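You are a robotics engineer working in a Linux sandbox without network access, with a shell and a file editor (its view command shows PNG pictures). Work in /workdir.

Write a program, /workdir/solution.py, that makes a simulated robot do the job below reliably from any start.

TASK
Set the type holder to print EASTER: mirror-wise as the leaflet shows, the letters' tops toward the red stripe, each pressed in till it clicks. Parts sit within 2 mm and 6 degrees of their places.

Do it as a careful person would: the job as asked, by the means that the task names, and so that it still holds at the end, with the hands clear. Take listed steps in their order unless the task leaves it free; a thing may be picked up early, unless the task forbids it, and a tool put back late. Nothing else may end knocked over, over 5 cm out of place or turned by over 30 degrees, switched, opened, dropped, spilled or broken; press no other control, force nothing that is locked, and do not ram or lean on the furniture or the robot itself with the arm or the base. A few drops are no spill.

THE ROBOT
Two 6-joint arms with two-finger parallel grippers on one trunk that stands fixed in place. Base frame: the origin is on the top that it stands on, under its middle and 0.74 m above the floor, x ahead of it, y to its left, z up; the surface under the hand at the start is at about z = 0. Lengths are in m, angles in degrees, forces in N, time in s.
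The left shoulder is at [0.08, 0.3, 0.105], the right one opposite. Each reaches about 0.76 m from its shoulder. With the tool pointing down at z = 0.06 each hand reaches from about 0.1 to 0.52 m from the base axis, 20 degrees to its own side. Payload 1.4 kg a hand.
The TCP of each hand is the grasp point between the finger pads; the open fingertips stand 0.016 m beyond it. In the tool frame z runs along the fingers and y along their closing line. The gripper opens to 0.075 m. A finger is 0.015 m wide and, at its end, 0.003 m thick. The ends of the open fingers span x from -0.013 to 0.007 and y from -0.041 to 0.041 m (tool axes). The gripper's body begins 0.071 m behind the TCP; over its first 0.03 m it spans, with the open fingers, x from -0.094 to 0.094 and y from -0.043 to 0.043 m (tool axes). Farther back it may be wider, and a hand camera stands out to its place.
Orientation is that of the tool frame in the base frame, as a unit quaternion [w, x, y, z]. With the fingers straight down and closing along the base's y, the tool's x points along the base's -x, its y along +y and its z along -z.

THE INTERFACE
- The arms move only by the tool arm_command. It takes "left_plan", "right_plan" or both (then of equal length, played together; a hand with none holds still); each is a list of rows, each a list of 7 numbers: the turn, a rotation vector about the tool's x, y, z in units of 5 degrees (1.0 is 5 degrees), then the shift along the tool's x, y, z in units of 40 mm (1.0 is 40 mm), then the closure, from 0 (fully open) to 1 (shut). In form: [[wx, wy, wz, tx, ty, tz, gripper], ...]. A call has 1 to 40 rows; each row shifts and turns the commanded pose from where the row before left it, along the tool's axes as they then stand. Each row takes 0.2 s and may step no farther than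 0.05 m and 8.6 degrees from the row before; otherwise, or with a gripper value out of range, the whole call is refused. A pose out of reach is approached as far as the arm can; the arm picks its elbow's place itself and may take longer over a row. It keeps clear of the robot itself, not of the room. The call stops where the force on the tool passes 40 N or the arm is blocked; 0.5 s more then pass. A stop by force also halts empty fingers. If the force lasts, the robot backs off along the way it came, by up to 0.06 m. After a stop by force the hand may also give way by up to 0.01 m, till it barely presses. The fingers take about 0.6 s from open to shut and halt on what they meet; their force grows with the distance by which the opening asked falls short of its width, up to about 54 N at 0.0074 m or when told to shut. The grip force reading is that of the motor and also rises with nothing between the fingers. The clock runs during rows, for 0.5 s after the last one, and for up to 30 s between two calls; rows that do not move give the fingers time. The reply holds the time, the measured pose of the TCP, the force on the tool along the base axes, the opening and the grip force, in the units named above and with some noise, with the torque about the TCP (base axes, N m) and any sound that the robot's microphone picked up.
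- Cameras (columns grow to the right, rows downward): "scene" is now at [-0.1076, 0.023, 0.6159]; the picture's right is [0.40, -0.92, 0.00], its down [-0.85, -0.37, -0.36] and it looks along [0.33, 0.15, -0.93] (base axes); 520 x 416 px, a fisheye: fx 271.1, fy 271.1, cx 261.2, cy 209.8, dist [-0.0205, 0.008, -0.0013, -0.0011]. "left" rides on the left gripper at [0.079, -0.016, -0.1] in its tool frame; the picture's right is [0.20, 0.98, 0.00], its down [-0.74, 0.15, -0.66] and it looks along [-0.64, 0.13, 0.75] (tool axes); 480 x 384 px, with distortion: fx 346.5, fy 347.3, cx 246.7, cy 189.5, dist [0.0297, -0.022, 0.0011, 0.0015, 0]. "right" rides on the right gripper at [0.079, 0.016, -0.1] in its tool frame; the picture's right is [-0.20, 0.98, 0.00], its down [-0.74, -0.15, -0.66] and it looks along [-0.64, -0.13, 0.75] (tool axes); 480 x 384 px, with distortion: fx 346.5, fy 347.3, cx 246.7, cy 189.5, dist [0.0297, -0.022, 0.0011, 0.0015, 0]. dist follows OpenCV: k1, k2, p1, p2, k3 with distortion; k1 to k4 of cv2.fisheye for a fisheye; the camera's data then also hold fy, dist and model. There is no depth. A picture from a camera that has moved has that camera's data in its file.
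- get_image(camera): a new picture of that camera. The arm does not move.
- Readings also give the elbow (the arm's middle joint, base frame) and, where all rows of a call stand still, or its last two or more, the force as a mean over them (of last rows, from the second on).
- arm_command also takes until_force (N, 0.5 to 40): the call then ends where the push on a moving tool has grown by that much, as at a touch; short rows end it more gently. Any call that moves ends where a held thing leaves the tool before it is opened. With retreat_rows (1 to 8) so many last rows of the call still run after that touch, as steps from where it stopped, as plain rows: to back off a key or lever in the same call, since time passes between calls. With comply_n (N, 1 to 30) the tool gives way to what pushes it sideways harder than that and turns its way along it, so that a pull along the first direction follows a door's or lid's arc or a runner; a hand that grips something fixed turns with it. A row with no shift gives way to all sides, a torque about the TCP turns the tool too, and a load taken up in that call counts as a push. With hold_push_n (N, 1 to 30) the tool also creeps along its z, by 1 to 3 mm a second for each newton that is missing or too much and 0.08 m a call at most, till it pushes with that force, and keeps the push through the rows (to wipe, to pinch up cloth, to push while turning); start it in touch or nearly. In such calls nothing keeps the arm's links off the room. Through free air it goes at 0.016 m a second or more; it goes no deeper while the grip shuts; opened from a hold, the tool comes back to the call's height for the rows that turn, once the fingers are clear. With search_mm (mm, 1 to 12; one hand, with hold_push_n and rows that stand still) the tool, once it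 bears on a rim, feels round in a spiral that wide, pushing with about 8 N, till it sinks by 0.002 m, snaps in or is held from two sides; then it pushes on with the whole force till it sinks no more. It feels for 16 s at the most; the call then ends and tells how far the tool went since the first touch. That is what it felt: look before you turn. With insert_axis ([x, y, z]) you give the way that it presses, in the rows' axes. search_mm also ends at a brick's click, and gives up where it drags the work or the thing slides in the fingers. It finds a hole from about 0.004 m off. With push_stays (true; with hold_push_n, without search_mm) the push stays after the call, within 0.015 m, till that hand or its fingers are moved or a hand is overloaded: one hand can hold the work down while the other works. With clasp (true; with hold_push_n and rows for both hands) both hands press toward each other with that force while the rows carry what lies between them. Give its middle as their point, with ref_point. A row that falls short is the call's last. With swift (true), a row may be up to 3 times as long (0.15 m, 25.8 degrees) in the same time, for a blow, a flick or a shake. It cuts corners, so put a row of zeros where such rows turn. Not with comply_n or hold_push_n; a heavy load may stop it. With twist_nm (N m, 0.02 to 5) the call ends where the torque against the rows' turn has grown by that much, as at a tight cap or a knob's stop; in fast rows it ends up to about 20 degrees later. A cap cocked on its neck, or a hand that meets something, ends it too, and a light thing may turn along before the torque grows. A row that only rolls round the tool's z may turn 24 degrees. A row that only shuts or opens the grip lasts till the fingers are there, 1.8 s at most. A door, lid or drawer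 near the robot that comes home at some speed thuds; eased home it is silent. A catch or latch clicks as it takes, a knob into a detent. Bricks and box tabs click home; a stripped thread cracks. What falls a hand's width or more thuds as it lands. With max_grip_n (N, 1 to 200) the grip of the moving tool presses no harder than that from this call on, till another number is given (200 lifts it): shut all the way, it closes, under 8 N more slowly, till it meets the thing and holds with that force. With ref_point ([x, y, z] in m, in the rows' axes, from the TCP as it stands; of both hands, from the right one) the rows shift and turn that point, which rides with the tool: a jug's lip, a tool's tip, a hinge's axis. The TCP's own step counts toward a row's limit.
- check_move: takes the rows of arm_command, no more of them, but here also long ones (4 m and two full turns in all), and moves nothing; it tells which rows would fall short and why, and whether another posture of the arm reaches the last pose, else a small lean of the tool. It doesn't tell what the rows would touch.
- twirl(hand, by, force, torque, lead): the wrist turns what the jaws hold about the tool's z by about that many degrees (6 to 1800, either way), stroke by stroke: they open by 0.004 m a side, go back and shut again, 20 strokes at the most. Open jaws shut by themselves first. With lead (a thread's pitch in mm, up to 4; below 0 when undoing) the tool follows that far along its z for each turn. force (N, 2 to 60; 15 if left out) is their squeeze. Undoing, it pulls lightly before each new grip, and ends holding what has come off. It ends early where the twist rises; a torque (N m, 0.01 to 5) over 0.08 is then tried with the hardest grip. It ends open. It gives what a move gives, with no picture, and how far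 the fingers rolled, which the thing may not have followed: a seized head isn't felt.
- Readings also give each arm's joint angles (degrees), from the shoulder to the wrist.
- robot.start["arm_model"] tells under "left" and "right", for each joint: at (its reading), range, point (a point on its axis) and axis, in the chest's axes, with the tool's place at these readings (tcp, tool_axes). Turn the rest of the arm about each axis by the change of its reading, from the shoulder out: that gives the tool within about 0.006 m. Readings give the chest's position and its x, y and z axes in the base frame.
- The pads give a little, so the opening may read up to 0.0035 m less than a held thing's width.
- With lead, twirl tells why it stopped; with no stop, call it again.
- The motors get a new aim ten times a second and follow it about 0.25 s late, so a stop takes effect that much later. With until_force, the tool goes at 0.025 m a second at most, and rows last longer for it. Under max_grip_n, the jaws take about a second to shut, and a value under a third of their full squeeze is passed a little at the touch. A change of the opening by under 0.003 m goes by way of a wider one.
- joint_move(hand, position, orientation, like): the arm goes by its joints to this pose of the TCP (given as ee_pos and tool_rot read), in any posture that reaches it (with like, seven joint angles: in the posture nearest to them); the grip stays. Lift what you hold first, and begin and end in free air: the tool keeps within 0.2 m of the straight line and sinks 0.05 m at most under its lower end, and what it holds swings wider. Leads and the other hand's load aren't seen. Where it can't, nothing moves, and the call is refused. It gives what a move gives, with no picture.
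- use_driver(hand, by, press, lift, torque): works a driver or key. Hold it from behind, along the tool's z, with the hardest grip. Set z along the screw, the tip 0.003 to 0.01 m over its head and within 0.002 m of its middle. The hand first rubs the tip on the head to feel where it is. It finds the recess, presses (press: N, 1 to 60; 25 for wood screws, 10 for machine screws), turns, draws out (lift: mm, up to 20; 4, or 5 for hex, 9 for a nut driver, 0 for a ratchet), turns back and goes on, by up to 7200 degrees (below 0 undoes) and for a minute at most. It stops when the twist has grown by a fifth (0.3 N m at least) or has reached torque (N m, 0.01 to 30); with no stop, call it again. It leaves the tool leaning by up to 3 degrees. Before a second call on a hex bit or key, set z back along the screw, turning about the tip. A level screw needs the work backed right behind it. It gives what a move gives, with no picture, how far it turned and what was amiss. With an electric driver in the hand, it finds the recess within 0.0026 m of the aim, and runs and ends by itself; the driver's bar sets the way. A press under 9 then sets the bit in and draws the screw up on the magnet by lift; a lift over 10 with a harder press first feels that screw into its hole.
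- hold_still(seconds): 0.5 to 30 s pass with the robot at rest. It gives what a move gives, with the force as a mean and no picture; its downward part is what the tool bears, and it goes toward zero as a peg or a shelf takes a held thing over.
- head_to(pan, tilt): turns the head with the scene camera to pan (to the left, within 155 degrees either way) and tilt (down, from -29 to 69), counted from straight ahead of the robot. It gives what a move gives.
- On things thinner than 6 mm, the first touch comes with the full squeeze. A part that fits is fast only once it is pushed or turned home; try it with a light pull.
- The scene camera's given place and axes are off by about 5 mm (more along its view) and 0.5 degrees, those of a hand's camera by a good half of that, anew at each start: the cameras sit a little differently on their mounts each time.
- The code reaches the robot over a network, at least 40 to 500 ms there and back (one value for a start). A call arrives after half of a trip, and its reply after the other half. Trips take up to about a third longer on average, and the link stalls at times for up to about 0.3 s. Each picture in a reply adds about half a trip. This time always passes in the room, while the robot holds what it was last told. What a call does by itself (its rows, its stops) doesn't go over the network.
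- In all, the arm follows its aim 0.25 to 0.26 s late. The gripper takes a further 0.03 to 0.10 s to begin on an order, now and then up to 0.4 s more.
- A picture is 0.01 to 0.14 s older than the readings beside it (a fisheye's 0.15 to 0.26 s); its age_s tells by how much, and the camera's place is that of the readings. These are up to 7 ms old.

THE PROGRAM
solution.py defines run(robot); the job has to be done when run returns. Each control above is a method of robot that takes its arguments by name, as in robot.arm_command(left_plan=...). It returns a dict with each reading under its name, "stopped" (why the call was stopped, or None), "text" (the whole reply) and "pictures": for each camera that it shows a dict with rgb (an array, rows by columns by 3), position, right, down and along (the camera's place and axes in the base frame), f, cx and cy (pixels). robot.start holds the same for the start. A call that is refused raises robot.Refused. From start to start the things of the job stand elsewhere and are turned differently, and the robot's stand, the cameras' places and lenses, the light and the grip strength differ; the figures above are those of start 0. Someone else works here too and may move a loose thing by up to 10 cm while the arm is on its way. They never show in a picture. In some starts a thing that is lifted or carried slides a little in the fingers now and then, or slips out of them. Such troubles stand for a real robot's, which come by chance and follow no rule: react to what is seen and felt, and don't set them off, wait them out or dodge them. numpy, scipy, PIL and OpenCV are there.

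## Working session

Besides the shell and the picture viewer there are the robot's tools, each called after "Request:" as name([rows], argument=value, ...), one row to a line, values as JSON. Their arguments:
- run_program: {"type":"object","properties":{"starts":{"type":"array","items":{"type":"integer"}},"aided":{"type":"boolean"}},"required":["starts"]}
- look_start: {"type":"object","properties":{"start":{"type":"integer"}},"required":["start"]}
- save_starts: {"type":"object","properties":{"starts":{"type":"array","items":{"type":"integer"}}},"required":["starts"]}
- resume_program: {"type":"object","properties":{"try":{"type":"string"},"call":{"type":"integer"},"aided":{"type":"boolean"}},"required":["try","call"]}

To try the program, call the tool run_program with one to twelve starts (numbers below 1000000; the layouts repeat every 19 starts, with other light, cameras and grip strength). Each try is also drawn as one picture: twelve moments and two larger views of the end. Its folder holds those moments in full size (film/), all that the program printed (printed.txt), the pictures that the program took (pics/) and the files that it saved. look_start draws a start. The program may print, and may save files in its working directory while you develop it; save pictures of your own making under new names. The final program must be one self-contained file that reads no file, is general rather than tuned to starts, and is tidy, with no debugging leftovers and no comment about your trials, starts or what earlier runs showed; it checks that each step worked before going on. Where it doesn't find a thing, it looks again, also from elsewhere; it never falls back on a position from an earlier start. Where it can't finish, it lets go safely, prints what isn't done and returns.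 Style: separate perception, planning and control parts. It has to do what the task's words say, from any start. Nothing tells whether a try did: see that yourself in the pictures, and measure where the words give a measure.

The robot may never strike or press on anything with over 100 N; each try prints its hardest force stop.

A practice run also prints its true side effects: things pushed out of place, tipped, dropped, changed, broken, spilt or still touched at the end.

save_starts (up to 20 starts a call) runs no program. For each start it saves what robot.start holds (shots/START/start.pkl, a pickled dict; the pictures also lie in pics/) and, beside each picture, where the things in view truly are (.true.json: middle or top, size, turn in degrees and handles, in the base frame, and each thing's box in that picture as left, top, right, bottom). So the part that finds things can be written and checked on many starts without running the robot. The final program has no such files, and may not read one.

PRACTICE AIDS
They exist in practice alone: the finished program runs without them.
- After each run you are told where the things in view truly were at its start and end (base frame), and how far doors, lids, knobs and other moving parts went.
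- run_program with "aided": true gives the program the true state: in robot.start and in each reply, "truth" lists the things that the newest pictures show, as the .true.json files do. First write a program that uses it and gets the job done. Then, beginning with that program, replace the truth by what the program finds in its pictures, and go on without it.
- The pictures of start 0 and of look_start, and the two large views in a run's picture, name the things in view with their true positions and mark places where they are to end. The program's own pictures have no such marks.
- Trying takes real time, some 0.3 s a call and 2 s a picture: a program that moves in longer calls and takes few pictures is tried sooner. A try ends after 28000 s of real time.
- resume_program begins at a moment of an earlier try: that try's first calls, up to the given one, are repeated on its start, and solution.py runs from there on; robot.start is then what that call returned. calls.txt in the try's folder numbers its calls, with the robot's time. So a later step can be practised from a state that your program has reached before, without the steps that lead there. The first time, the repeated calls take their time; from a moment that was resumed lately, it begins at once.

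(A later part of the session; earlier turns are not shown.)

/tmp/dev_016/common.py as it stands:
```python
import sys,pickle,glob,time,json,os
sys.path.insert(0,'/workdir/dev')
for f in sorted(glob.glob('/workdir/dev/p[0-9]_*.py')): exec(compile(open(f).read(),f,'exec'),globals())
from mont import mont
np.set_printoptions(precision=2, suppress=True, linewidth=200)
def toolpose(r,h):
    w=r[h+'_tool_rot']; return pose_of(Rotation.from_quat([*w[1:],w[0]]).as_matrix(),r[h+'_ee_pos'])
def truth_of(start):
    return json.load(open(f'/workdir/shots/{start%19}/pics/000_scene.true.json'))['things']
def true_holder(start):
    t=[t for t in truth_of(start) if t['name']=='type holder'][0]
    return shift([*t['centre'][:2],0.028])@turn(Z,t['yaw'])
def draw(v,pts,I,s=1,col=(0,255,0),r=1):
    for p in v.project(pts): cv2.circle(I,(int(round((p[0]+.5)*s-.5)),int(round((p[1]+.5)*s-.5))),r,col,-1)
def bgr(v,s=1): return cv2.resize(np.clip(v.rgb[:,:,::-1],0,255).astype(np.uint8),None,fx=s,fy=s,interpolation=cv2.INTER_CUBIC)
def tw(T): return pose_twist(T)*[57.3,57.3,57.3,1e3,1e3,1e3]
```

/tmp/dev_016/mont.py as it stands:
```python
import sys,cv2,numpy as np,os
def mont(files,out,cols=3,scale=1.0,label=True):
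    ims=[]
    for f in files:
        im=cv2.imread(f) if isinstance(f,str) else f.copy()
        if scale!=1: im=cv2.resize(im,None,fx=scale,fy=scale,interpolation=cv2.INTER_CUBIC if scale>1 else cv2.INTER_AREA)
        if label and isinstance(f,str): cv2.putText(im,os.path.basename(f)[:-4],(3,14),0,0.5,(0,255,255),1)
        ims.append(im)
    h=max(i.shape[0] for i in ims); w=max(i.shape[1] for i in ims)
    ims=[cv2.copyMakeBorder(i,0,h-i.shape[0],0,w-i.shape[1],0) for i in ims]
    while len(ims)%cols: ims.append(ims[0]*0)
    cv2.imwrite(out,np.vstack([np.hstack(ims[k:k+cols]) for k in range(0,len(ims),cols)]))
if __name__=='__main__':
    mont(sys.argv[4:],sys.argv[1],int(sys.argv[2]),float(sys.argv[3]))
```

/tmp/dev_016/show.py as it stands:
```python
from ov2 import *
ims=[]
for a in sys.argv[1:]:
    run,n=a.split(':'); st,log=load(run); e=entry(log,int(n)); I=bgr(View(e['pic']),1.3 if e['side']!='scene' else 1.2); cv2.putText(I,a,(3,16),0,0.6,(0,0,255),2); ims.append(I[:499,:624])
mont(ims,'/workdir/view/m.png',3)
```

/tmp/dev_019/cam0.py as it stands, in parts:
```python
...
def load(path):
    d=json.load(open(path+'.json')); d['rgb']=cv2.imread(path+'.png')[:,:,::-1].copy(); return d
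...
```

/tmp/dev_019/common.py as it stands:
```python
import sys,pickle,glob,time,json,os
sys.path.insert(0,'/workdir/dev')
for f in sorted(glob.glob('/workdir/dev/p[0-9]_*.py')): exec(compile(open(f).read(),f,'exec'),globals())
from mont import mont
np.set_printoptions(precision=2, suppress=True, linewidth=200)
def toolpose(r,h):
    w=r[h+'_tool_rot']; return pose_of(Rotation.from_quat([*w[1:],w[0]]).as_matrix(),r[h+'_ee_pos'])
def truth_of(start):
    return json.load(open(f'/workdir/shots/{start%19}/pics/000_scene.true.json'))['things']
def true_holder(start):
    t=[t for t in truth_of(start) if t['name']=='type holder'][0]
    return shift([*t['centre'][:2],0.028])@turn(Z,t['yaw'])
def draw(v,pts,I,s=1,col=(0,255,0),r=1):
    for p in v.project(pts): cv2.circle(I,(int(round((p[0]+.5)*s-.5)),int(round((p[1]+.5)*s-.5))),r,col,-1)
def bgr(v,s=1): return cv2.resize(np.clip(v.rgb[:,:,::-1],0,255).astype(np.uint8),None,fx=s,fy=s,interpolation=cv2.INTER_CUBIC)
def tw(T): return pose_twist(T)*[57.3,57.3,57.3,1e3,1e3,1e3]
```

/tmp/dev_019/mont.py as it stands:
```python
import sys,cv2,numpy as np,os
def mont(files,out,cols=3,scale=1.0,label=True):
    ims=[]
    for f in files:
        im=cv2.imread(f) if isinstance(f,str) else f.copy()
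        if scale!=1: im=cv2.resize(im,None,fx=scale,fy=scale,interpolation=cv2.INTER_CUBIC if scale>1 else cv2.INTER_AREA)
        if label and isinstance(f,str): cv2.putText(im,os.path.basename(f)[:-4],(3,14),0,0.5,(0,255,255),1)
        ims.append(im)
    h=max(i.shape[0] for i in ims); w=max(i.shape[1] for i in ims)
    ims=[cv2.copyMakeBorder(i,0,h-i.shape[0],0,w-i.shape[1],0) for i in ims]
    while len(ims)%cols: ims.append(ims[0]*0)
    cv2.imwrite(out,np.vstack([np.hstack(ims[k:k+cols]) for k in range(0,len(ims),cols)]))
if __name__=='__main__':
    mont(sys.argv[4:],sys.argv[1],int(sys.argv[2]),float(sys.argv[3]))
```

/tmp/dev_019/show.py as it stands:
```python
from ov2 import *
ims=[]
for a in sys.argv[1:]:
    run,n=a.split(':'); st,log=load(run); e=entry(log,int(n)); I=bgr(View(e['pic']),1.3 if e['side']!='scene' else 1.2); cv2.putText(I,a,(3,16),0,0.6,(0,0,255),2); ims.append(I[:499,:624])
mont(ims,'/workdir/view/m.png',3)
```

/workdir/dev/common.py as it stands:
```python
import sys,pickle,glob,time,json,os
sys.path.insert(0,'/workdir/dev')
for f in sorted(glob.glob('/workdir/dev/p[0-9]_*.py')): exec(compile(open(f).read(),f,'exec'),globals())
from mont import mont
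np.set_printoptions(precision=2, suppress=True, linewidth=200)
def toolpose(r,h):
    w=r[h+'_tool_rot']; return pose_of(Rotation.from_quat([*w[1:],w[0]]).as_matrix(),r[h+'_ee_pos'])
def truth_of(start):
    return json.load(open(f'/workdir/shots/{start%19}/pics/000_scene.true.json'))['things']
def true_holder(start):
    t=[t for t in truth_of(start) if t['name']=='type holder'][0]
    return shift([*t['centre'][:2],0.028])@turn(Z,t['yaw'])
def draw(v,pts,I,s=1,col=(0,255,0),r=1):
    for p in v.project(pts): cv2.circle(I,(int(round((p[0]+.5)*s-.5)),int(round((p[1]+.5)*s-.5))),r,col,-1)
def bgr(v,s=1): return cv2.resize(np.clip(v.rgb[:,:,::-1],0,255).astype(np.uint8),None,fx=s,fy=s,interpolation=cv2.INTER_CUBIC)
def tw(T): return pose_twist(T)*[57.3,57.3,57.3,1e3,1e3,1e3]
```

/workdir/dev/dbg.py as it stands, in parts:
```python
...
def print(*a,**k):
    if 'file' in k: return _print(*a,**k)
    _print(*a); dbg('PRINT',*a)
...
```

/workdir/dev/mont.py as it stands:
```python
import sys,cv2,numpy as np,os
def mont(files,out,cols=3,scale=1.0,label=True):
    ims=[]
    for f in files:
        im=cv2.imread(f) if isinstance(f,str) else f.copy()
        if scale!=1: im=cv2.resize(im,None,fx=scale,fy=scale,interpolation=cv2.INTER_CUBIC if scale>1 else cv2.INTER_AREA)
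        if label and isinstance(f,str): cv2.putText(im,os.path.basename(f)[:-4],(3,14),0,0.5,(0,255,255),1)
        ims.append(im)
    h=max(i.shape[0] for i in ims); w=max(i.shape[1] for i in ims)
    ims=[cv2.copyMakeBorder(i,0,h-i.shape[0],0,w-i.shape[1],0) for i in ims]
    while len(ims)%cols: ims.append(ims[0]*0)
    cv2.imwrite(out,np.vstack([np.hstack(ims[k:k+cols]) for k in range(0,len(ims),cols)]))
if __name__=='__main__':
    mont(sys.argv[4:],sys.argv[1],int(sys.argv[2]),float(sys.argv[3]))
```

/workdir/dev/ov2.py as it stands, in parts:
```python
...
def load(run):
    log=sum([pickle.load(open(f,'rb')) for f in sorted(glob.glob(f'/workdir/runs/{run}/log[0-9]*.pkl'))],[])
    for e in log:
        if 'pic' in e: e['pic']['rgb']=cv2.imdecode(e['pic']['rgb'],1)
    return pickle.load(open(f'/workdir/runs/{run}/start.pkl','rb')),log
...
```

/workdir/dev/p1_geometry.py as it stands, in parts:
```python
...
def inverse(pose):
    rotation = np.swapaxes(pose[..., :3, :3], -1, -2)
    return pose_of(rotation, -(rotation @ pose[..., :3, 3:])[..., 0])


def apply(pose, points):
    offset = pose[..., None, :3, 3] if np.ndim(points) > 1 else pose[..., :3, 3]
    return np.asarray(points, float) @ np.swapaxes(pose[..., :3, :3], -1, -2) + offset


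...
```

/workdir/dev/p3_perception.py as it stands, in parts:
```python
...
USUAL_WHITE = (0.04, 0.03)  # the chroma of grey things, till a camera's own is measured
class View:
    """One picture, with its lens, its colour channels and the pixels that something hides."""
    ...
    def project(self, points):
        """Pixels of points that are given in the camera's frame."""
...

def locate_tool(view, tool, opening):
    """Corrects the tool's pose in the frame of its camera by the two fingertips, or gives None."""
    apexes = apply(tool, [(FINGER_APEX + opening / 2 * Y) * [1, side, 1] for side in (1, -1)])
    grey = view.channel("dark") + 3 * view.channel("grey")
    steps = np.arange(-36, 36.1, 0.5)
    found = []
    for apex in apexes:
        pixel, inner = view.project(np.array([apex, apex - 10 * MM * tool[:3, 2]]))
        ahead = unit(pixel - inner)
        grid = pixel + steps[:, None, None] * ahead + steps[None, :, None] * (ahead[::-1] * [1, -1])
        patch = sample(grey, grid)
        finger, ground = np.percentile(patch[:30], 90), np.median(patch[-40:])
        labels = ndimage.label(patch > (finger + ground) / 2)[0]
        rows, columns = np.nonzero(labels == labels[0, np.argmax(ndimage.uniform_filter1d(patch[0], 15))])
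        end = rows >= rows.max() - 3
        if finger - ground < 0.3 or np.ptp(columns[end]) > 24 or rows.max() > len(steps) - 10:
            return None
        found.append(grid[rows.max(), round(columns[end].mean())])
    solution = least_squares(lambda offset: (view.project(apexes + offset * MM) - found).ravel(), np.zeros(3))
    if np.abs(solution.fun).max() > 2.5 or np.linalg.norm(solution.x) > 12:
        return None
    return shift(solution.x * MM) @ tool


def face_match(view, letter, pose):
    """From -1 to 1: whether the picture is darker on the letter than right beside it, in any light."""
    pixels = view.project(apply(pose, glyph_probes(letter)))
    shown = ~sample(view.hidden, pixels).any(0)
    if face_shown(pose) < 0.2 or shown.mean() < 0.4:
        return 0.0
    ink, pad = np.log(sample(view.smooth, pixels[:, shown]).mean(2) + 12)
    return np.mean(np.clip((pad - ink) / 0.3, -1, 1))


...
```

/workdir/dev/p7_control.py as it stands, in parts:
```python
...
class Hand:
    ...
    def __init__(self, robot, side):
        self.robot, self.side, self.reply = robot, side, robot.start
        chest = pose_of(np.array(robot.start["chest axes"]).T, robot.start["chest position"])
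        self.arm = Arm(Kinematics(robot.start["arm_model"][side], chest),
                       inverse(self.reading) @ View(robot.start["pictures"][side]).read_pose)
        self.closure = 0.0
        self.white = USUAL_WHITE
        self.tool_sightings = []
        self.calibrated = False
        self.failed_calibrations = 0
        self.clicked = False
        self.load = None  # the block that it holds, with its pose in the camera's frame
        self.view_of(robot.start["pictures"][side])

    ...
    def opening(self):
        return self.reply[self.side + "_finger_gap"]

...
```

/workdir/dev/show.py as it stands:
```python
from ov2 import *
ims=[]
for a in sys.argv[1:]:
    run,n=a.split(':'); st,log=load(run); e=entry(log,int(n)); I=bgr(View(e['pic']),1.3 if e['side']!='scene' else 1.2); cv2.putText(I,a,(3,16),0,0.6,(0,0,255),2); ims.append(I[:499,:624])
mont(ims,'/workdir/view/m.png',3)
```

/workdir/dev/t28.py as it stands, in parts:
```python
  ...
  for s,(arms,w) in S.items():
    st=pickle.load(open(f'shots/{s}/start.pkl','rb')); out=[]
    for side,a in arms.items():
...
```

```bash
cd /workdir && f=runs/020_start123/dbg.txt; n=$(grep -n "heard: pop" $f | cut -d: -f1); sed -n "$((n-62)),$((n-16))p" $f | cut -c1-170; grep -n -B3 "heard: snap" $f | grep -E "snap|block|corner" | cut -c1-150; cd dev; python3 show.py 020_start123:105 020_start123:115 020_start123:119 020_start123:122
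```

```text
    #86 136s r 17 {'hold_push_n': 1.5} (312,-251,52 y91 p1) F [-0.5, -1.7, 2.0] gap 26.6  heard: snap
  PRESS_HOME
    #87 138s r 10 {'hold_push_n': 10} (312,-251,52 y91 p1) F [-0.3, 0.4, 9.6] gap 26.6 
    #88 141s r 10 {'hold_push_n': 1.5} (312,-251,52 y91 p1) F [0.4, -0.2, 3.3] gap 26.6 
    #89 142s r 2  (312,-251,51 y91 p1) F [-0.4, 1.5, 1.6] gap 40.8 
    #90 144s r 5  (310,-251,78 y91 p2) F [0.3, 0.7, -0.2] gap 40.8 
    #92 150s r 26  (216,-455,119 y-45 p0) F [0.3, -0.2, 0.0] gap 74.9 
   travel right (215,-456,120 y-45 p0) True [-0.5  0.1 -0.2  0.3  0.4  0.6]
   #93 holder 0.98 404 True
  survey [ -90.1  312.6 -211.9] True True S(427,-177) E(422,46) Y(385,-422) T(230,-375) P(293,-357) R(274,0)
  FIND S 
    #96 158s r 24  (428,-176,85 y75 p0) F [-1.1, -0.6, -0.1] gap 74.9 
   travel right (428,-175,85 y75 p0) True [ 0.4 -0.3  0.3  0.9  0.4 -0.4]
   #97 seen S+2.43[   0.3   -0.1   87.2  433.7 -177.7   22. ]
  PICK S 2
    #99 167s r 30  (435,-177,73 y-92 p0) F [0.1, 0.1, 0.9] gap 42.0 
   travel right (434,-178,70 y-93 p0) True [ 0.2 -0.4 -0.5  0.9  1.6 -2.5]
   #100 follow S ('1.49', True) [-0.2  0.8 -0.4 -0.4  0.   0.1]
    #101 169s r 5 {'until_force': 12} (433,-179,37 y-93 p0) F [0.0, -0.1, 0.3] gap 42.0 
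   #102 follow S ('1.50', True) [-0.2  0.4 -0.   0.1 -0.1 -0.2]
    #103 170s r 2  (434,-178,36 y-93 p0) F [0.1, 0.3, 0.6] gap 27.0 
    #104 172s r 5  (433,-179,64 y-94 p0) F [0.6, 0.5, -0.2] gap 27.0 
  DELIVER 2
   #105 follow S ('1.34', True) [ 1.   0.4 -0.2  0.8  2.2 -0.1]
    #107 181s r 33  (311,-225,83 y89 p0) F [0.4, -0.2, -0.1] gap 27.0 
   travel right (311,-224,80 y90 p0) True [ 0.4 -0.   0.4  0.5 -0.4 -2.4]
  SEAT  2 
    #108 183s r 3 {'until_force': 12} (311,-226,83 y91 p-7) F [0.0, -0.4, 0.9] gap 27.0 
   #109 follow S ('1.32', True) [-0.3 -0.2 -0.4  0.1 -0.1  0.1]
   #109 holder 0.99 214 True
   block [-6.5  7.3  0.   0.9 -0.6 34.5] load [ 1.1 -2.2 14.4] face 0.99
   steer True
    #110 184s r 4 {'until_force': 12} (312,-225,65 y91 p-7) F [0.0, 0.1, -0.4] gap 27.0 
   #111 holder 0.99 254 True
   block [-7.2  7.1  0.2  0.8 -0.  16.4] load [ 1.1 -2.2 14.4] face 1.00
    #112 186s r 2 {'until_force': 12} (311,-223,63 y92 p-7) F [0.4, 0.0, 0.2] gap 27.0 
   #113 holder 0.97 242 True
   block [-7.   7.1  0.5 -1.3 -0.2 14.2] load [ 1.1 -2.2 14.4] face 1.00
   steer True
  SLIDE_IN [1. 1.]
    #114 189s r 10 {'hold_push_n': 1.5} (311,-222,58 y92 p-7) F [0.4, 1.5, 1.9] gap 27.0 
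   #115 holder 0.97 242 True
   block [-7.1  7.1  0.5 -1.3 -0.5  9.4] load [ 1.1 -2.2 14.4] face 1.00
   corner [-3.2 -2.3  6.5]
    #116 192s r 9 {'hold_push_n': 1.5} (313,-226,57 y92 p-7) F [-0.1, -0.4, 2.1] gap 27.0 
   #117 holder 0.97 247 True
   block [-7.6  7.7  0.9  0.6  0.5  9.1] load [ 1.1 -2.2 14.4] face 1.00
70-   block [-7.7  9.   0.1  1.4  1.8  5.3] load [-0.2 -2.3 16.6] face 1.00
71-   corner [-1.  -0.3  2. ]
72:    #48 76s r 17 {'hold_push_n': 1.5} (313,-278,51 y91 p0) F [-1.2, -1.2, 2.8] gap 27.0  heard: snap
130-   block [-8.1  8.6  0.5  1.7  1.6  4.9] load [ 0.1 -2.1 18. ] face 1.00
131-   corner [-0.7 -0.5  1.6]
132:    #86 136s r 17 {'hold_push_n': 1.5} (312,-251,52 y91 p1) F [-0.5, -1.7, 2.0] gap 26.6  heard: snap
193:    #127 210s r 2  (311,-222,51 y91 p1) F [-0.2, -0.5, 0.0] gap 27.0  heard: snap
252-   block [ 9.6  9.1  0.4  0.7 -1.1  4. ] load [ 0.4 -2.  16.5] face 1.00
253-   corner [-1.7 -1.6  0.3]
254:    #167 270s r 18 {'hold_push_n': 1.5} (311,-196,51 y92 p1) F [-2.0, -2.3, 2.6] gap 27.0  heard: snap
313-   block [ 8.2  8.9  0.1  1.1 -1.1  4.9] load [-1.2 -0.2 16.3] face 1.00
314-   corner [-1.2 -1.1  1.5]
315:    #208 333s r 17 {'hold_push_n': 1.5} (312,-173,50 y92 p-15) F [-1.2, -3.0, 3.5] gap 26.9  heard: snap
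362-   block [ 9.5  7.7 -0.5  0.2 -0.3  1.1] load [-0.2 -0.2 13.5] face 1.00
363-   corner [-1.9 -2.1 -2.4]
364:    #240 394s r 15 {'hold_push_n': 1.5} (312,-143,48 y91 p0) F [-0.9, -2.0, 2.8] gap 26.9  heard: snap
```

View /workdir/view/m.png

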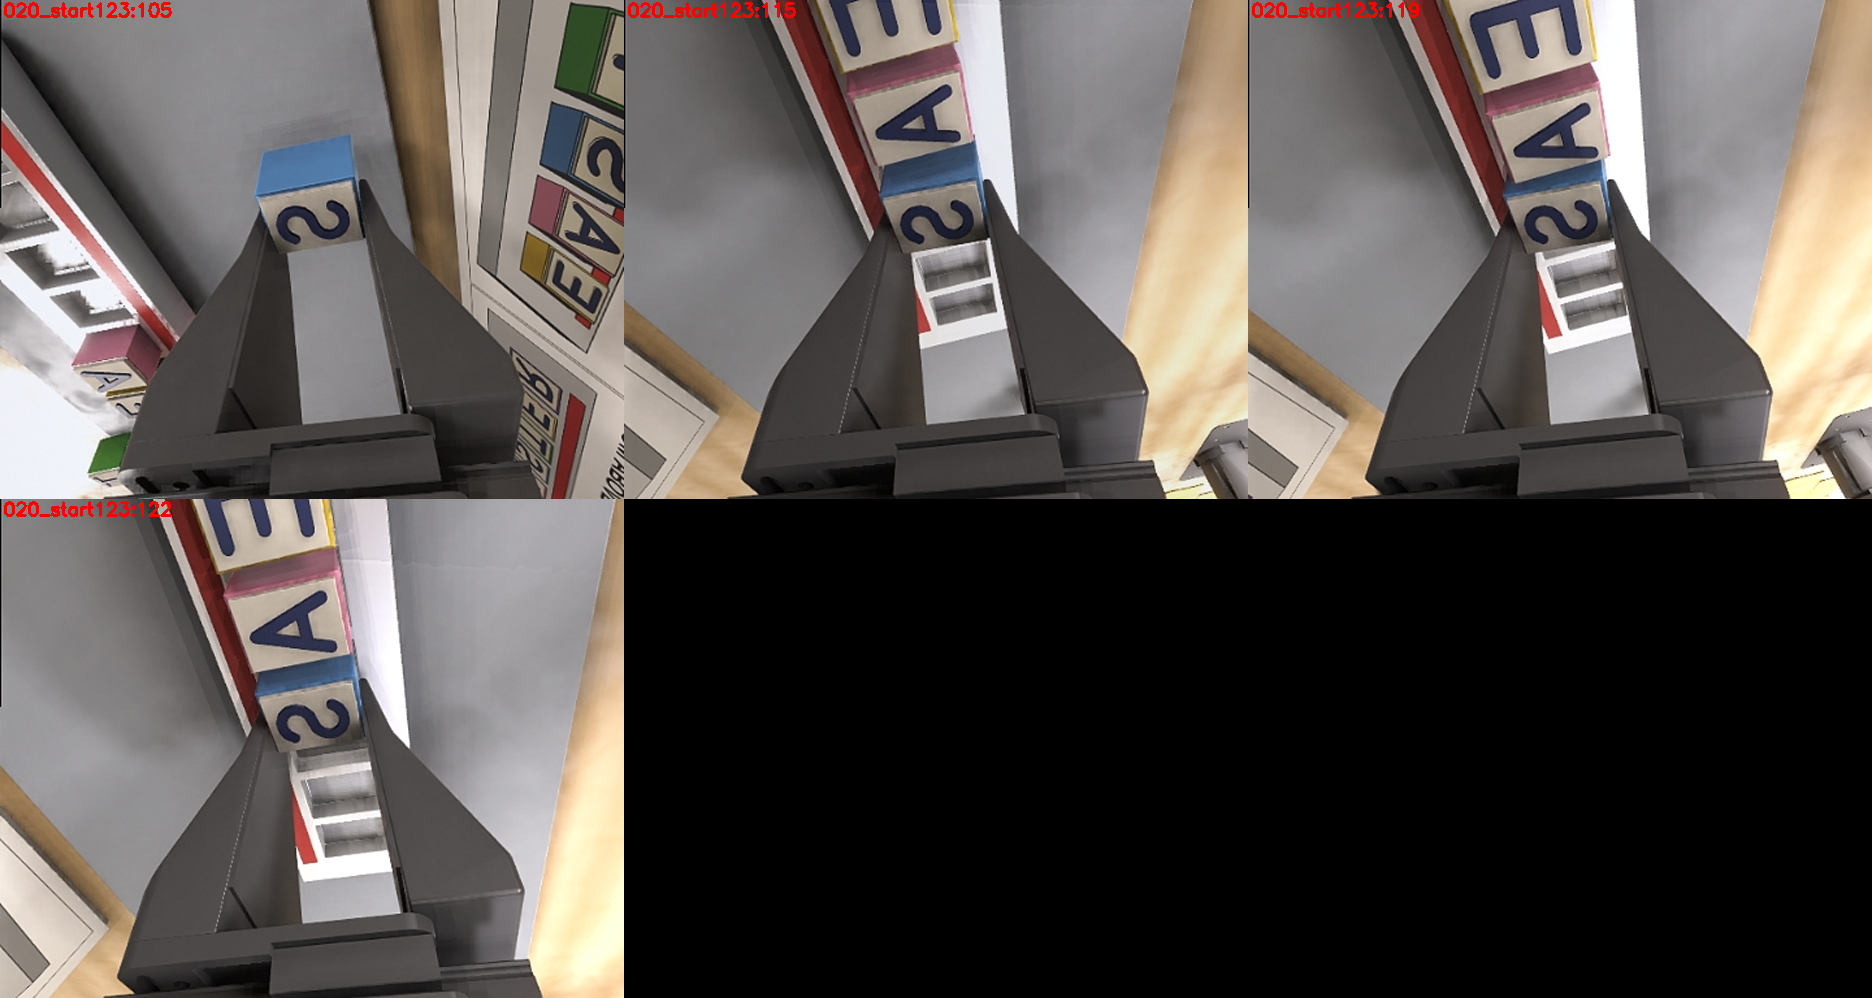

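```bash
cd /workdir/dev && cat > t30.py <<'E'
from common import *
out={}
for d in sorted(glob.glob('/workdir/runs/018_*')+glob.glob('/workdir/runs/02[01]_*')):
    log=sum([pickle.load(open(f,'rb')) for f in sorted(glob.glob(d+'/log[0-9]*.pkl'))],[])
    st=pickle.load(open(d+'/start.pkl','rb'))
    for side in ('right','left'):
        es=[e for e in log if e['side']==side]
        if not es: continue
        mount=inverse(toolpose(st,side))@View(st['pictures'][side]).read_pose
        offs=[]
        for e in es:
            o=np.round(mount[:3,:3]@(e['tool'][:3,3]-inverse(mount)[:3,3])*1e3,1)
            if not offs or np.any(o!=offs[-1][1]): offs.append((e['n'],o))
        ys=[(inverse(e['tool'])@e['load']['pose'])[1,3]*1e3 for e in es if e['load']]
        print(d.split('/')[-1],side[0],'y %.1f'%np.median(ys) if ys else 'y  - ',*['#%d%s'%(n,str(o).replace('  ',' ')) for n,o in offs])
E
python3 t30.py | cut -c1-170
```

```text
018_start103 r y -0.0 #11[1.6 1.1 4. ] #14[1.8 1.1 3.8] #23[1.9 0.9 3.8] #59[2. 0.9 3.7] #62[1.9 0.9 3.8]
018_start103 l y -0.1 #141[-3.  4.8 1.5] #144[-2.7 4.7 1.5] #168[-2.9 4.8 1.4] #222[-2.8 4.7 1.5]
018_start104 r y -0.1 #11[-2.9 3.9 1.3] #151[-2.9 3.9 1. ] #186[-2.9 3.9 1.2] #214[-2.8 3.9 1.1]
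018_start105 r y -0.2 #11[-4.1 1.1 0.5] #14[-4.1 1.  0.3] #17[-4.  1.  0.2] #192[-4.  1.1 0.1]
018_start105 l y 0.0 #143[-0.5 0.5 -0.3] #149[-0.7 0.5 -0.1] #152[-0.6 0.5 -0. ] #271[-0.7 0.5 -0.1]
018_start108 r y 0.1 #11[-3.5 0.5 6.6] #14[-3.3 0.6 6.2] #17[-3.2 0.6 5.9] #72[-3.5 0.5 6.1] #115[-3.5 0.5 6.3]
018_start110 r y -0.0 #11[-2.2 -1.1 4.3] #14[-2.2 -1.1 4.2] #23[-2.1 -1.1 4.2] #63[-2.2 -1.1 4.2]
018_start110 l y -0.3 #188[-1.8 -2.2 4.3]
018_start112 r y -0.1 #11[0. 0. 0.] #62[-5.1 0.2 2.4] #193[-5.1 0.3 2.4] #211[-5.1 0.2 2.5] #258[-5.2 0.2 2.5] #270[-5.1 0.2 2.5]
018_start112 l y 2.6 #103[-7.  2.1 4.9] #112[-2.5 -1.4 -2.6] #247[-6.8 2.1 4.6] #250[-6.8 2.2 4.4] #309[-6.7 2.2 4.5]
018_start124 r y -0.3 #11[ 0.2 4.2 -4.4] #14[ 0.2 4.3 -4.3] #64[ 0.2 4.4 -4.2] #85[ 0.1 4.3 -4.2] #193[-0.  4.3 -4.1]
018_start124 l y -0.6 #155[2.3 0.8 0.3]
018_start95 r y -0.0 #11[-6.8 -1.6 7. ] #14[-6.8 -1.7 7.2] #20[-6.8 -1.8 7.4] #187[-6.8 -1.8 7.3] #288[-6.8 -1.8 7.1]
018_start95 l y 0.2 #192[-1.2 0. -0.6] #223[-1.1 0. -0.7]
018_start96 r y -0.3 #11[-4.8 -4.  3.1] #45[-4.6 -4.  2.8] #87[-4.8 -4.  3.1] #139[-4.8 -4.  3.2] #284[-4.9 -4.  3.3]
018_start96 l y -0.0 #210[-4.8 -1.9 2.8] #222[-4.7 -1.9 2.6] #240[-4.8 -1.9 2.8]
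018_start97 r y 0.0 #12[-7.  1.  6.7] #15[-6.8 0.9 6.2] #60[-6.8 1.  6.1] #136[-6.7 1.  5.9] #156[-6.6 1.  5.8]
018_start97 l y -0.6 #100[-1.6 2.7 2.5] #115[-1.7 2.7 2.6]
018_start98 r y -0.3 #11[-1.7 1. -2. ] #14[-1.7 1. -2.1] #63[-1.8 1. -2. ] #101[-1.9 1. -1.9]
018_start98 l y 0.7 #168[-3. -0.8 1.7] #197[-3.2 -0.8 2.2]
018_start99 r y -0.2 #11[-1.6 -1.4 3.6] #66[-2.1 -1.2 4.1] #91[-1.6 -1.3 3.6] #179[-1.4 -1.3 3.4] #198[-1.2 -1.3 3.1]
018_start99 l y 0.1 #130[-6.3 -0.8 2.8] #136[-6.3 -0.8 2.9] #142[-6.3 -0.8 2.8] #318[-6.1 -0.9 2.6]
020_start114 r y -0.2 #11[ 0.  0.5 -2.1] #14[-0.1 0.6 -1.8] #17[ 0.  0.5 -1.6] #62[-0.1 0.6 -1.5] #131[-0.2 0.6 -1.4]
020_start114 l y 0.2 #194[-2.6 -2.  3.7] #197[-2.6 -1.9 3.9] #203[-2.7 -1.9 3.9] #289[-2.6 -1.9 3.8]
020_start118 r y 0.1 #12[ 4. -0.8 -3.5] #162[ 4.1 -0.8 -3.4] #218[ 4. -0.7 -3.4] #255[ 3.9 -0.8 -3.4]
020_start118 l y 0.1 #110[ 3.2 7.1 -0.9] #267[ 3.5 7.1 -1.1]
020_start121 r y -0.3 #11[-7.6 -0.3 2.4] #14[-7.9 -0.4 2.6] #66[-8.2 -0.4 2.9] #100[-8.3 -0.5 2.9] #134[-8.2 -0.4 3. ]
020_start121 l y 0.4 #176[ 1.9 -0.8 -2.6] #179[ 2.1 -0.8 -2.7] #219[ 1.9 -0.9 -2.5] #253[ 2.1 -0.8 -2.6]
020_start123 r y -2.0 #11[0. 0. 0.] #178[-8.5 -1.9 7.4] #247[-8.4 -2.  7.6]
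020_start125 r y -0.0 #11[0. 0. 0.] #87[-0.1 -2.8 3.2] #149[ 0.6 -2.7 2.2] #201[ 1.4 -2.5 1.5] #231[ 1.2 -2.6 1.7]
020_start126 r y -0.2 #12[-0.8 2. -0.5] #15[-0.7 2. -0.6] #136[-0.6 2. -0.8] #171[-0.6 2.1 -0.8] #211[-0.6 2.1 -0.9]
020_start126 l y 0.4 #30[ 0.3 0.9 -4.1] #33[ 0.3 1. -4. ] #249[ 0.3 0.9 -4.1] #270[ 0.3 1. -4. ]
020_start127 r y 0.0 #11[-4.5 1.1 4.8] #14[-4.5 1.2 4.7] #17[-4.3 1.2 4.4]
020_start129 r y -0.2 #12[-0.6 1. -1. ] #15[-0.6 0.9 -1. ] #24[-0.6 1. -1. ]
020_start130 r y -0.2 #11[-2. -1.1 4.1] #20[-2.1 -1.1 4.3] #59[-2.3 -1.1 4.5] #95[-2.2 -1.  4.4] #133[-2.2 -1.  4.2]
020_start131 r y 0.1 #11[0. 0. 0.] #14[-2.8 2.2 1.8] #17[-3.  2.3 2.4] #23[-2.8 2.2 1.8] #202[-3.1 2.3 2.3] #235[-2.7 2.3 2. ]
020_start131 l y 0.2 #101[-1.2 1.9 1. ] #107[-1.4 1.8 1.4] #146[-1.7 1.8 1.8]
020_start143 r y 0.1 #11[-2.9 0.5 1.8] #14[-2.9 0.5 1.6] #17[-2.8 0.5 1.5] #161[-2.7 0.5 1.2] #198[-3.  0.5 1.4]
020_start143 l y 0.1 #128[-0.1 -1.6 2.9] #137[-0.1 -1.5 2.9] #246[-0. -1.5 2.9]
020_start150 r y 0.2 #11[0. 0. 0.] #17[-3.2 -3.  3.4] #23[-2.8 -3.1 2.5] #59[-2.4 -3.2 1.6] #129[-2.8 -3.1 2. ] #239[-3.1 -3.  2.4]
020_start150 l y 0.0 #98[ 0.4 -2.4 -0.7]
021_start115 r y -0.1 #11[-2.  1. -2.7] #23[-2.1 0.9 -2.6] #157[-2.  1. -2.7] #227[-2.  0.9 -2.8] #287[-2.  1. -2.8]
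021_start115 l y 0.5 #31[-4.5 0.1 2.6]
021_start116 r y -0.1 #11[-2.  0.6 5.3] #14[-1.9 0.6 5.2] #17[-1.8 0.5 5.1] #61[-1.9 0.5 5.2] #79[-2.  0.5 5.3]
021_start116 l y -0.3 #113[-4.9 -2.5 4.5] #125[-4.9 -2.4 4.7] #128[-5. -2.4 4.7]
021_start117 r y -0.2 #11[-0.9 0.8 -3.1] #14[-1.1 0.8 -3. ] #59[-1.1 0.9 -2.9] #95[-1.1 0.9 -3. ] #113[-1.1 0.8 -2.9]
021_start117 l y 0.7 #190[-7.1 -1.  2.1] #194[-7. -1.  2.3] #200[-7. -1.1 2.6]
021_start119 r y -0.1 #11[-3.6 -3.8 5.8] #53[-3.4 -3.8 5.5] #87[-3.2 -3.7 5.3] #160[-3.3 -3.7 5.4] #231[-3.3 -3.7 5.3]
021_start119 l y -0.1 #92[-2.3 -1.6 6.3] #95[-2.3 -1.6 6.5]
021_start122 r y -0.2 #11[-2.4 1.4 2.4] #14[-2.5 1.5 2.3] #23[-2.6 1.5 2.3] #57[-2.5 1.5 2.3] #91[-2.6 1.5 2.3]
021_start122 l y 0.1 #206[ 3.8 -1.5 -4.8] #210[ 3.9 -1.5 -4.6] #216[ 4. -1.5 -4.6] #238[ 3.9 -1.4 -4.5]
021_start128 r y -0.1 #11[-7.5 0.  6.9] #14[-6.9 0.6 5.7] #17[-6.9 0.6 5.6] #64[-6.9 0.6 5.5]
021_start142 r y 0.0 #11[-2.7 -2.3 6.5] #14[-2.4 -2.3 6.2] #159[-2.2 -2.2 5.9] #230[-2.4 -2.2 6. ] #240[-2.5 -2.2 6.1]
021_start142 l y -0.3 #164[-0.2 -0.2 0.7] #167[-0.2 -0.2 0.9] #173[ 0. -0.2 0.9]
021_start144 r y -0.0 #11[-1.7 -2.  0.7] #14[-1.7 -2.  0.9] #17[-1.6 -2.  0.8] #55[-1.7 -2.  0.9] #149[-1.6 -1.9 0.8]
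021_start146 r y -0.2 #11[ 0.9 1.2 -0.7] #14[ 1.  1.1 -0.9] #17[ 1.4 1.1 -1.5] #95[ 1.1 1.1 -1.1]
021_start148 r y -0.1 #11[-1.1 1.8 0.3] #14[-0.9 1.7 0. ] #59[-1.1 1.7 0.3] #127[-1.2 1.7 0.4]
021_start148 l y -0.1 #181[-3.6 0.7 1.7] #213[-3.6 0.6 1.8]
021_start149 r y -0.1 #11[-2.2 -2.5 4. ] #59[-2.2 -2.3 3.8] #93[-2.4 -2.3 3.9] #155[-2.4 -2.2 3.9]
021_start169 r y -0.6 #11[-2.8 -1.2 4.4] #274[-2.5 -1.6 3.7] #344[-2.6 -1.9 3.7]
021_start169 l y 0.3 #95[-6.9 -0.6 6.9] #134[-6.8 -0.7 7.3] #177[-6.7 -0.8 7.2]
```

```bash
cd /workdir/dev && cat > t31.py <<'E'
from common import *
import inspect as I_
src=open('/workdir/dev/p3_perception.py').read(); a=src.index('def locate_tool'); b=src.index('def face_match')
s=src[a:b].replace('def locate_tool','def lt2').replace("""len(steps) - 10:
            return None""","""len(steps) - 10:
            return 'contrast' if finger-ground<0.3 else 'wide' if np.ptp(columns[end])>24 else 'far'""").replace("""> 12:
        return None""","""> 12:
        return 'res' if np.abs(solution.fun).max() > 2.5 else 'big%.0f'%np.linalg.norm(solution.x)""")
exec(s)
from collections import Counter
items=[]
for d in sorted(glob.glob('/workdir/runs/018_*')+glob.glob('/workdir/runs/02[01]_*')):
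    log=sum([pickle.load(open(f,'rb')) for f in sorted(glob.glob(d+'/log[0-9]*.pkl'))],[])
    st=pickle.load(open(d+'/start.pkl','rb'))
    for side in ('right','left'):
        mount=inverse(toolpose(st,side))@View(st['pictures'][side]).read_pose
        pics=[(0,{**st['pictures'][side],'rgb':cv2.imencode('.png',np.asarray(st['pictures'][side]['rgb']))[1]},st[side+'_finger_gap'],USUAL_WHITE)]+[(e['n'],e['pic'],e['opening'],e['white']) for e in log if e['side']==side and e['opening']>0.072][:9]
        items.append((d.split('/')[-1],side,mount,pics))
pickle.dump(items,open('tips.pkl','wb'))
C=Counter()
for run,side,mount,pics in items:
    out=[]
    for n,p,o,w in pics:
        r=lt2(View({**p,'rgb':cv2.imdecode(p['rgb'],1)},w),inverse(mount),o); out.append(r if isinstance(r,str) else 'OK'); C[out[-1][:3]]+=1
    if out[:5].count('OK')<2 and len(out)>1 or out[0]!='OK': print(run,side[0],*out)
print(C)
E
python3 t31.py
```

```text
018_start112 r res res contrast wide contrast res OK contrast contrast OK
018_start95 l OK contrast contrast contrast res OK wide big29
018_start96 r OK big23 contrast wide wide res OK wide OK big41
018_start96 l OK contrast wide contrast wide OK OK
018_start97 l OK contrast res contrast wide contrast OK
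018_start99 r OK res wide res wide res far OK big46 OK
020_start118 r OK wide res res wide res wide contrast OK far
020_start118 l OK contrast wide contrast wide contrast OK wide contrast
020_start123 r big12 contrast big19 wide wide contrast wide res wide OK
020_start125 r far res res wide far res wide OK far OK
020_start131 r res contrast OK OK contrast OK res wide res wide
020_start150 r res contrast contrast OK wide OK OK res OK wide
021_start115 r OK big21 res res wide OK wide wide far OK
021_start115 l OK contrast res contrast contrast res contrast
021_start116 l OK contrast wide contrast wide OK OK contrast contrast
021_start119 r OK res wide res wide wide OK OK OK contrast
021_start144 r wide OK OK OK contrast big38 OK contrast wide OK
021_start149 r OK res res contrast res res OK OK OK OK
021_start169 r res OK contrast res contrast res big15 contrast wide wide
021_start169 l OK contrast wide contrast big39 contrast OK contrast contrast OK
Counter({'OK': 255, 'con': 102, 'wid': 87, 'res': 83, 'far': 25, 'big': 15})
```

```bash
cd /workdir/dev && cat > t32.py <<'E'
from common import *
items=pickle.load(open('tips.pkl','rb'))
class Mixed:
    def __init__(s,views,how):
        s.project=views[0].project; s.g=how([v.channel('dark')+3*v.channel('grey') for v in views]).astype(np.float32)
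    def channel(s,c): return s.g if c=='dark' else 0*s.g
src=open('/workdir/dev/p3_perception.py').read(); a=src.index('def locate_tool'); b=src.index('def face_match')
exec(src[a:b].replace('> 12:','> 18:'))
hows={'mean':lambda x:np.mean(x,0),'min':lambda x:np.min(x,0),'p25':lambda x:np.percentile(x,25,axis=0),'med':lambda x:np.median(x,0)}
res={k:{n:[] for n in (2,3,5,8)} for k in hows}
for run,side,mount,pics in items:
    if len(pics)<6: continue
    V=[View({**p,'rgb':cv2.imdecode(p['rgb'],1)},w) for n,p,o,w in pics]; O=[p[2] for p in pics]; T=inverse(mount)
    single=[r[:3,3] for r in (locate_tool(v,T,o) for v,o in zip(V,O)) if r is not None]
    ref=np.median(single,0) if single else np.full(3,np.nan)
    for k,how in hows.items():
        for n in res[k]:
            r=locate_tool(Mixed(V[:n],how),T,np.mean(O[:n]))
            res[k][n].append((run+side[0],None if r is None else mount[:3,:3]@(r[:3,3]-ref)*1e3,len(single)))
for k in hows:
    for n,rs in res[k].items():
        ok=np.array([r for _,r,c in rs if r is not None and c>=3]); 
        print(k,n,'fail',sum(r is None for _,r,c in rs),'/',len(rs),'bias',ok.mean(0),'sd',ok.std(0),'big',[(a,np.round(r,1).tolist(),c) for a,r,c in rs if r is not None and np.linalg.norm(r)>2.5][:5] if n>=5 else sum(r is not None and np.linalg.norm(r)>2.5 for a,r,c in rs))
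E
python3 t32.py | cut -c1-330
```

```text
mean 2 fail 7 / 61 bias [-0.07 -0.02  0.09] sd [0.36 0.21 0.66] big 1
mean 3 fail 10 / 61 bias [-0.03 -0.03  0.1 ] sd [0.34 0.21 0.58] big 1
mean 5 fail 13 / 61 bias [ 0.01 -0.01  0.01] sd [0.21 0.09 0.35] big [('018_start112r', [1.4, -0.0, -2.1], 2), ('021_start169r', [-4.3, 1.2, 6.2], 2)]
mean 8 fail 3 / 61 bias [-0.11  0.02  0.21] sd [0.53 0.17 0.74] big [('021_start117r', [-3.1, 1.0, 4.4], 6), ('021_start169r', [-4.1, 1.3, 6.3], 2)]
min 2 fail 6 / 61 bias [-0.02 -0.    0.03] sd [0.28 0.15 0.44] big 0
min 3 fail 4 / 61 bias [-0.02 -0.    0.1 ] sd [0.31 0.16 0.49] big 1
min 5 fail 8 / 61 bias [-0.04 -0.03  0.07] sd [0.65 0.47 1.09] big [('018_start108r', [-3.7, -2.8, 6.2], 4), ('020_start125r', [2.6, -0.2, -2.3], 2), ('021_start169r', [-4.6, 1.1, 6.5], 2)]
min 8 fail 4 / 61 bias [-0.05  0.05 -0.07] sd [0.45 0.16 0.68] big [('021_start117r', [-2.7, 0.9, 3.8], 6), ('021_start169r', [-4.5, 1.1, 6.7], 2)]
p25 2 fail 6 / 61 bias [-0.02 -0.04  0.05] sd [0.36 0.2  0.61] big 1
p25 3 fail 1 / 61 bias [0.02 0.   0.07] sd [0.29 0.11 0.39] big 1
p25 5 fail 15 / 61 bias [-0.01 -0.    0.25] sd [0.31 0.15 0.5 ] big [('021_start169r', [-4.4, 1.3, 6.3], 2)]
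p25 8 fail 5 / 61 bias [-0.04 -0.01  0.16] sd [0.25 0.11 0.48] big [('021_start169r', [-4.6, 1.1, 6.5], 2)]
med 2 fail 7 / 61 bias [-0.07 -0.02  0.09] sd [0.36 0.21 0.66] big 1
med 3 fail 9 / 61 bias [-0.04  0.02  0.14] sd [0.29 0.12 0.44] big 1
med 5 fail 13 / 61 bias [-0.23 -0.12  0.46] sd [0.92 0.61 1.42] big [('020_start126r', [-5.3, -3.5, 8.3], 5), ('021_start115r', [-2.4, -1.6, 3.4], 3), ('021_start169r', [-4.3, 1.2, 6.1], 2)]
med 8 fail 4 / 61 bias [-0.08 -0.01  0.28] sd [0.4  0.13 0.46] big [('021_start169r', [-4.8, 1.2, 6.8], 2)]
```

```bash
cd /workdir/dev && cat > t33.py <<'E'
from common import *
items=pickle.load(open('tips.pkl','rb'))
rows=[]
for want in sys.argv[1:]:
    run,side,mount,pics=[i for i in items if i[0].endswith('start'+want[:-1]) and i[1][0]==want[-1]][0]
    row=[]; T=inverse(mount)
    for n,p,o,w in pics[:6]:
        v=View({**p,'rgb':cv2.imdecode(p['rgb'],1)},w); I=bgr(v,3)
        ap=apply(T,[(FINGER_APEX+o/2*Y)*[1,s,1] for s in (1,-1)]); draw(v,ap,I,3,(255,0,0),2)
        r=locate_tool(v,T,o)
        if r is not None: draw(v,apply(r,[(FINGER_APEX+o/2*Y)*[1,s,1] for s in (1,-1)]),I,3,(0,255,0),2)
        for c in v.project(ap):
            x,y=int(c[0]*3),int(c[1]*3); row.append(I[y-100:y+100,x-80:x+80].copy())
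        cv2.putText(row[-2],f'{want} {n}',(3,14),0,0.5,(0,0,255),1)
    rows.append(np.hstack(row))
cv2.imwrite('/workdir/view/m.png',np.vstack(rows))
E
python3 t33.py 169r 123r 125r 112r 115r 118r
```

```text
(no output)
```

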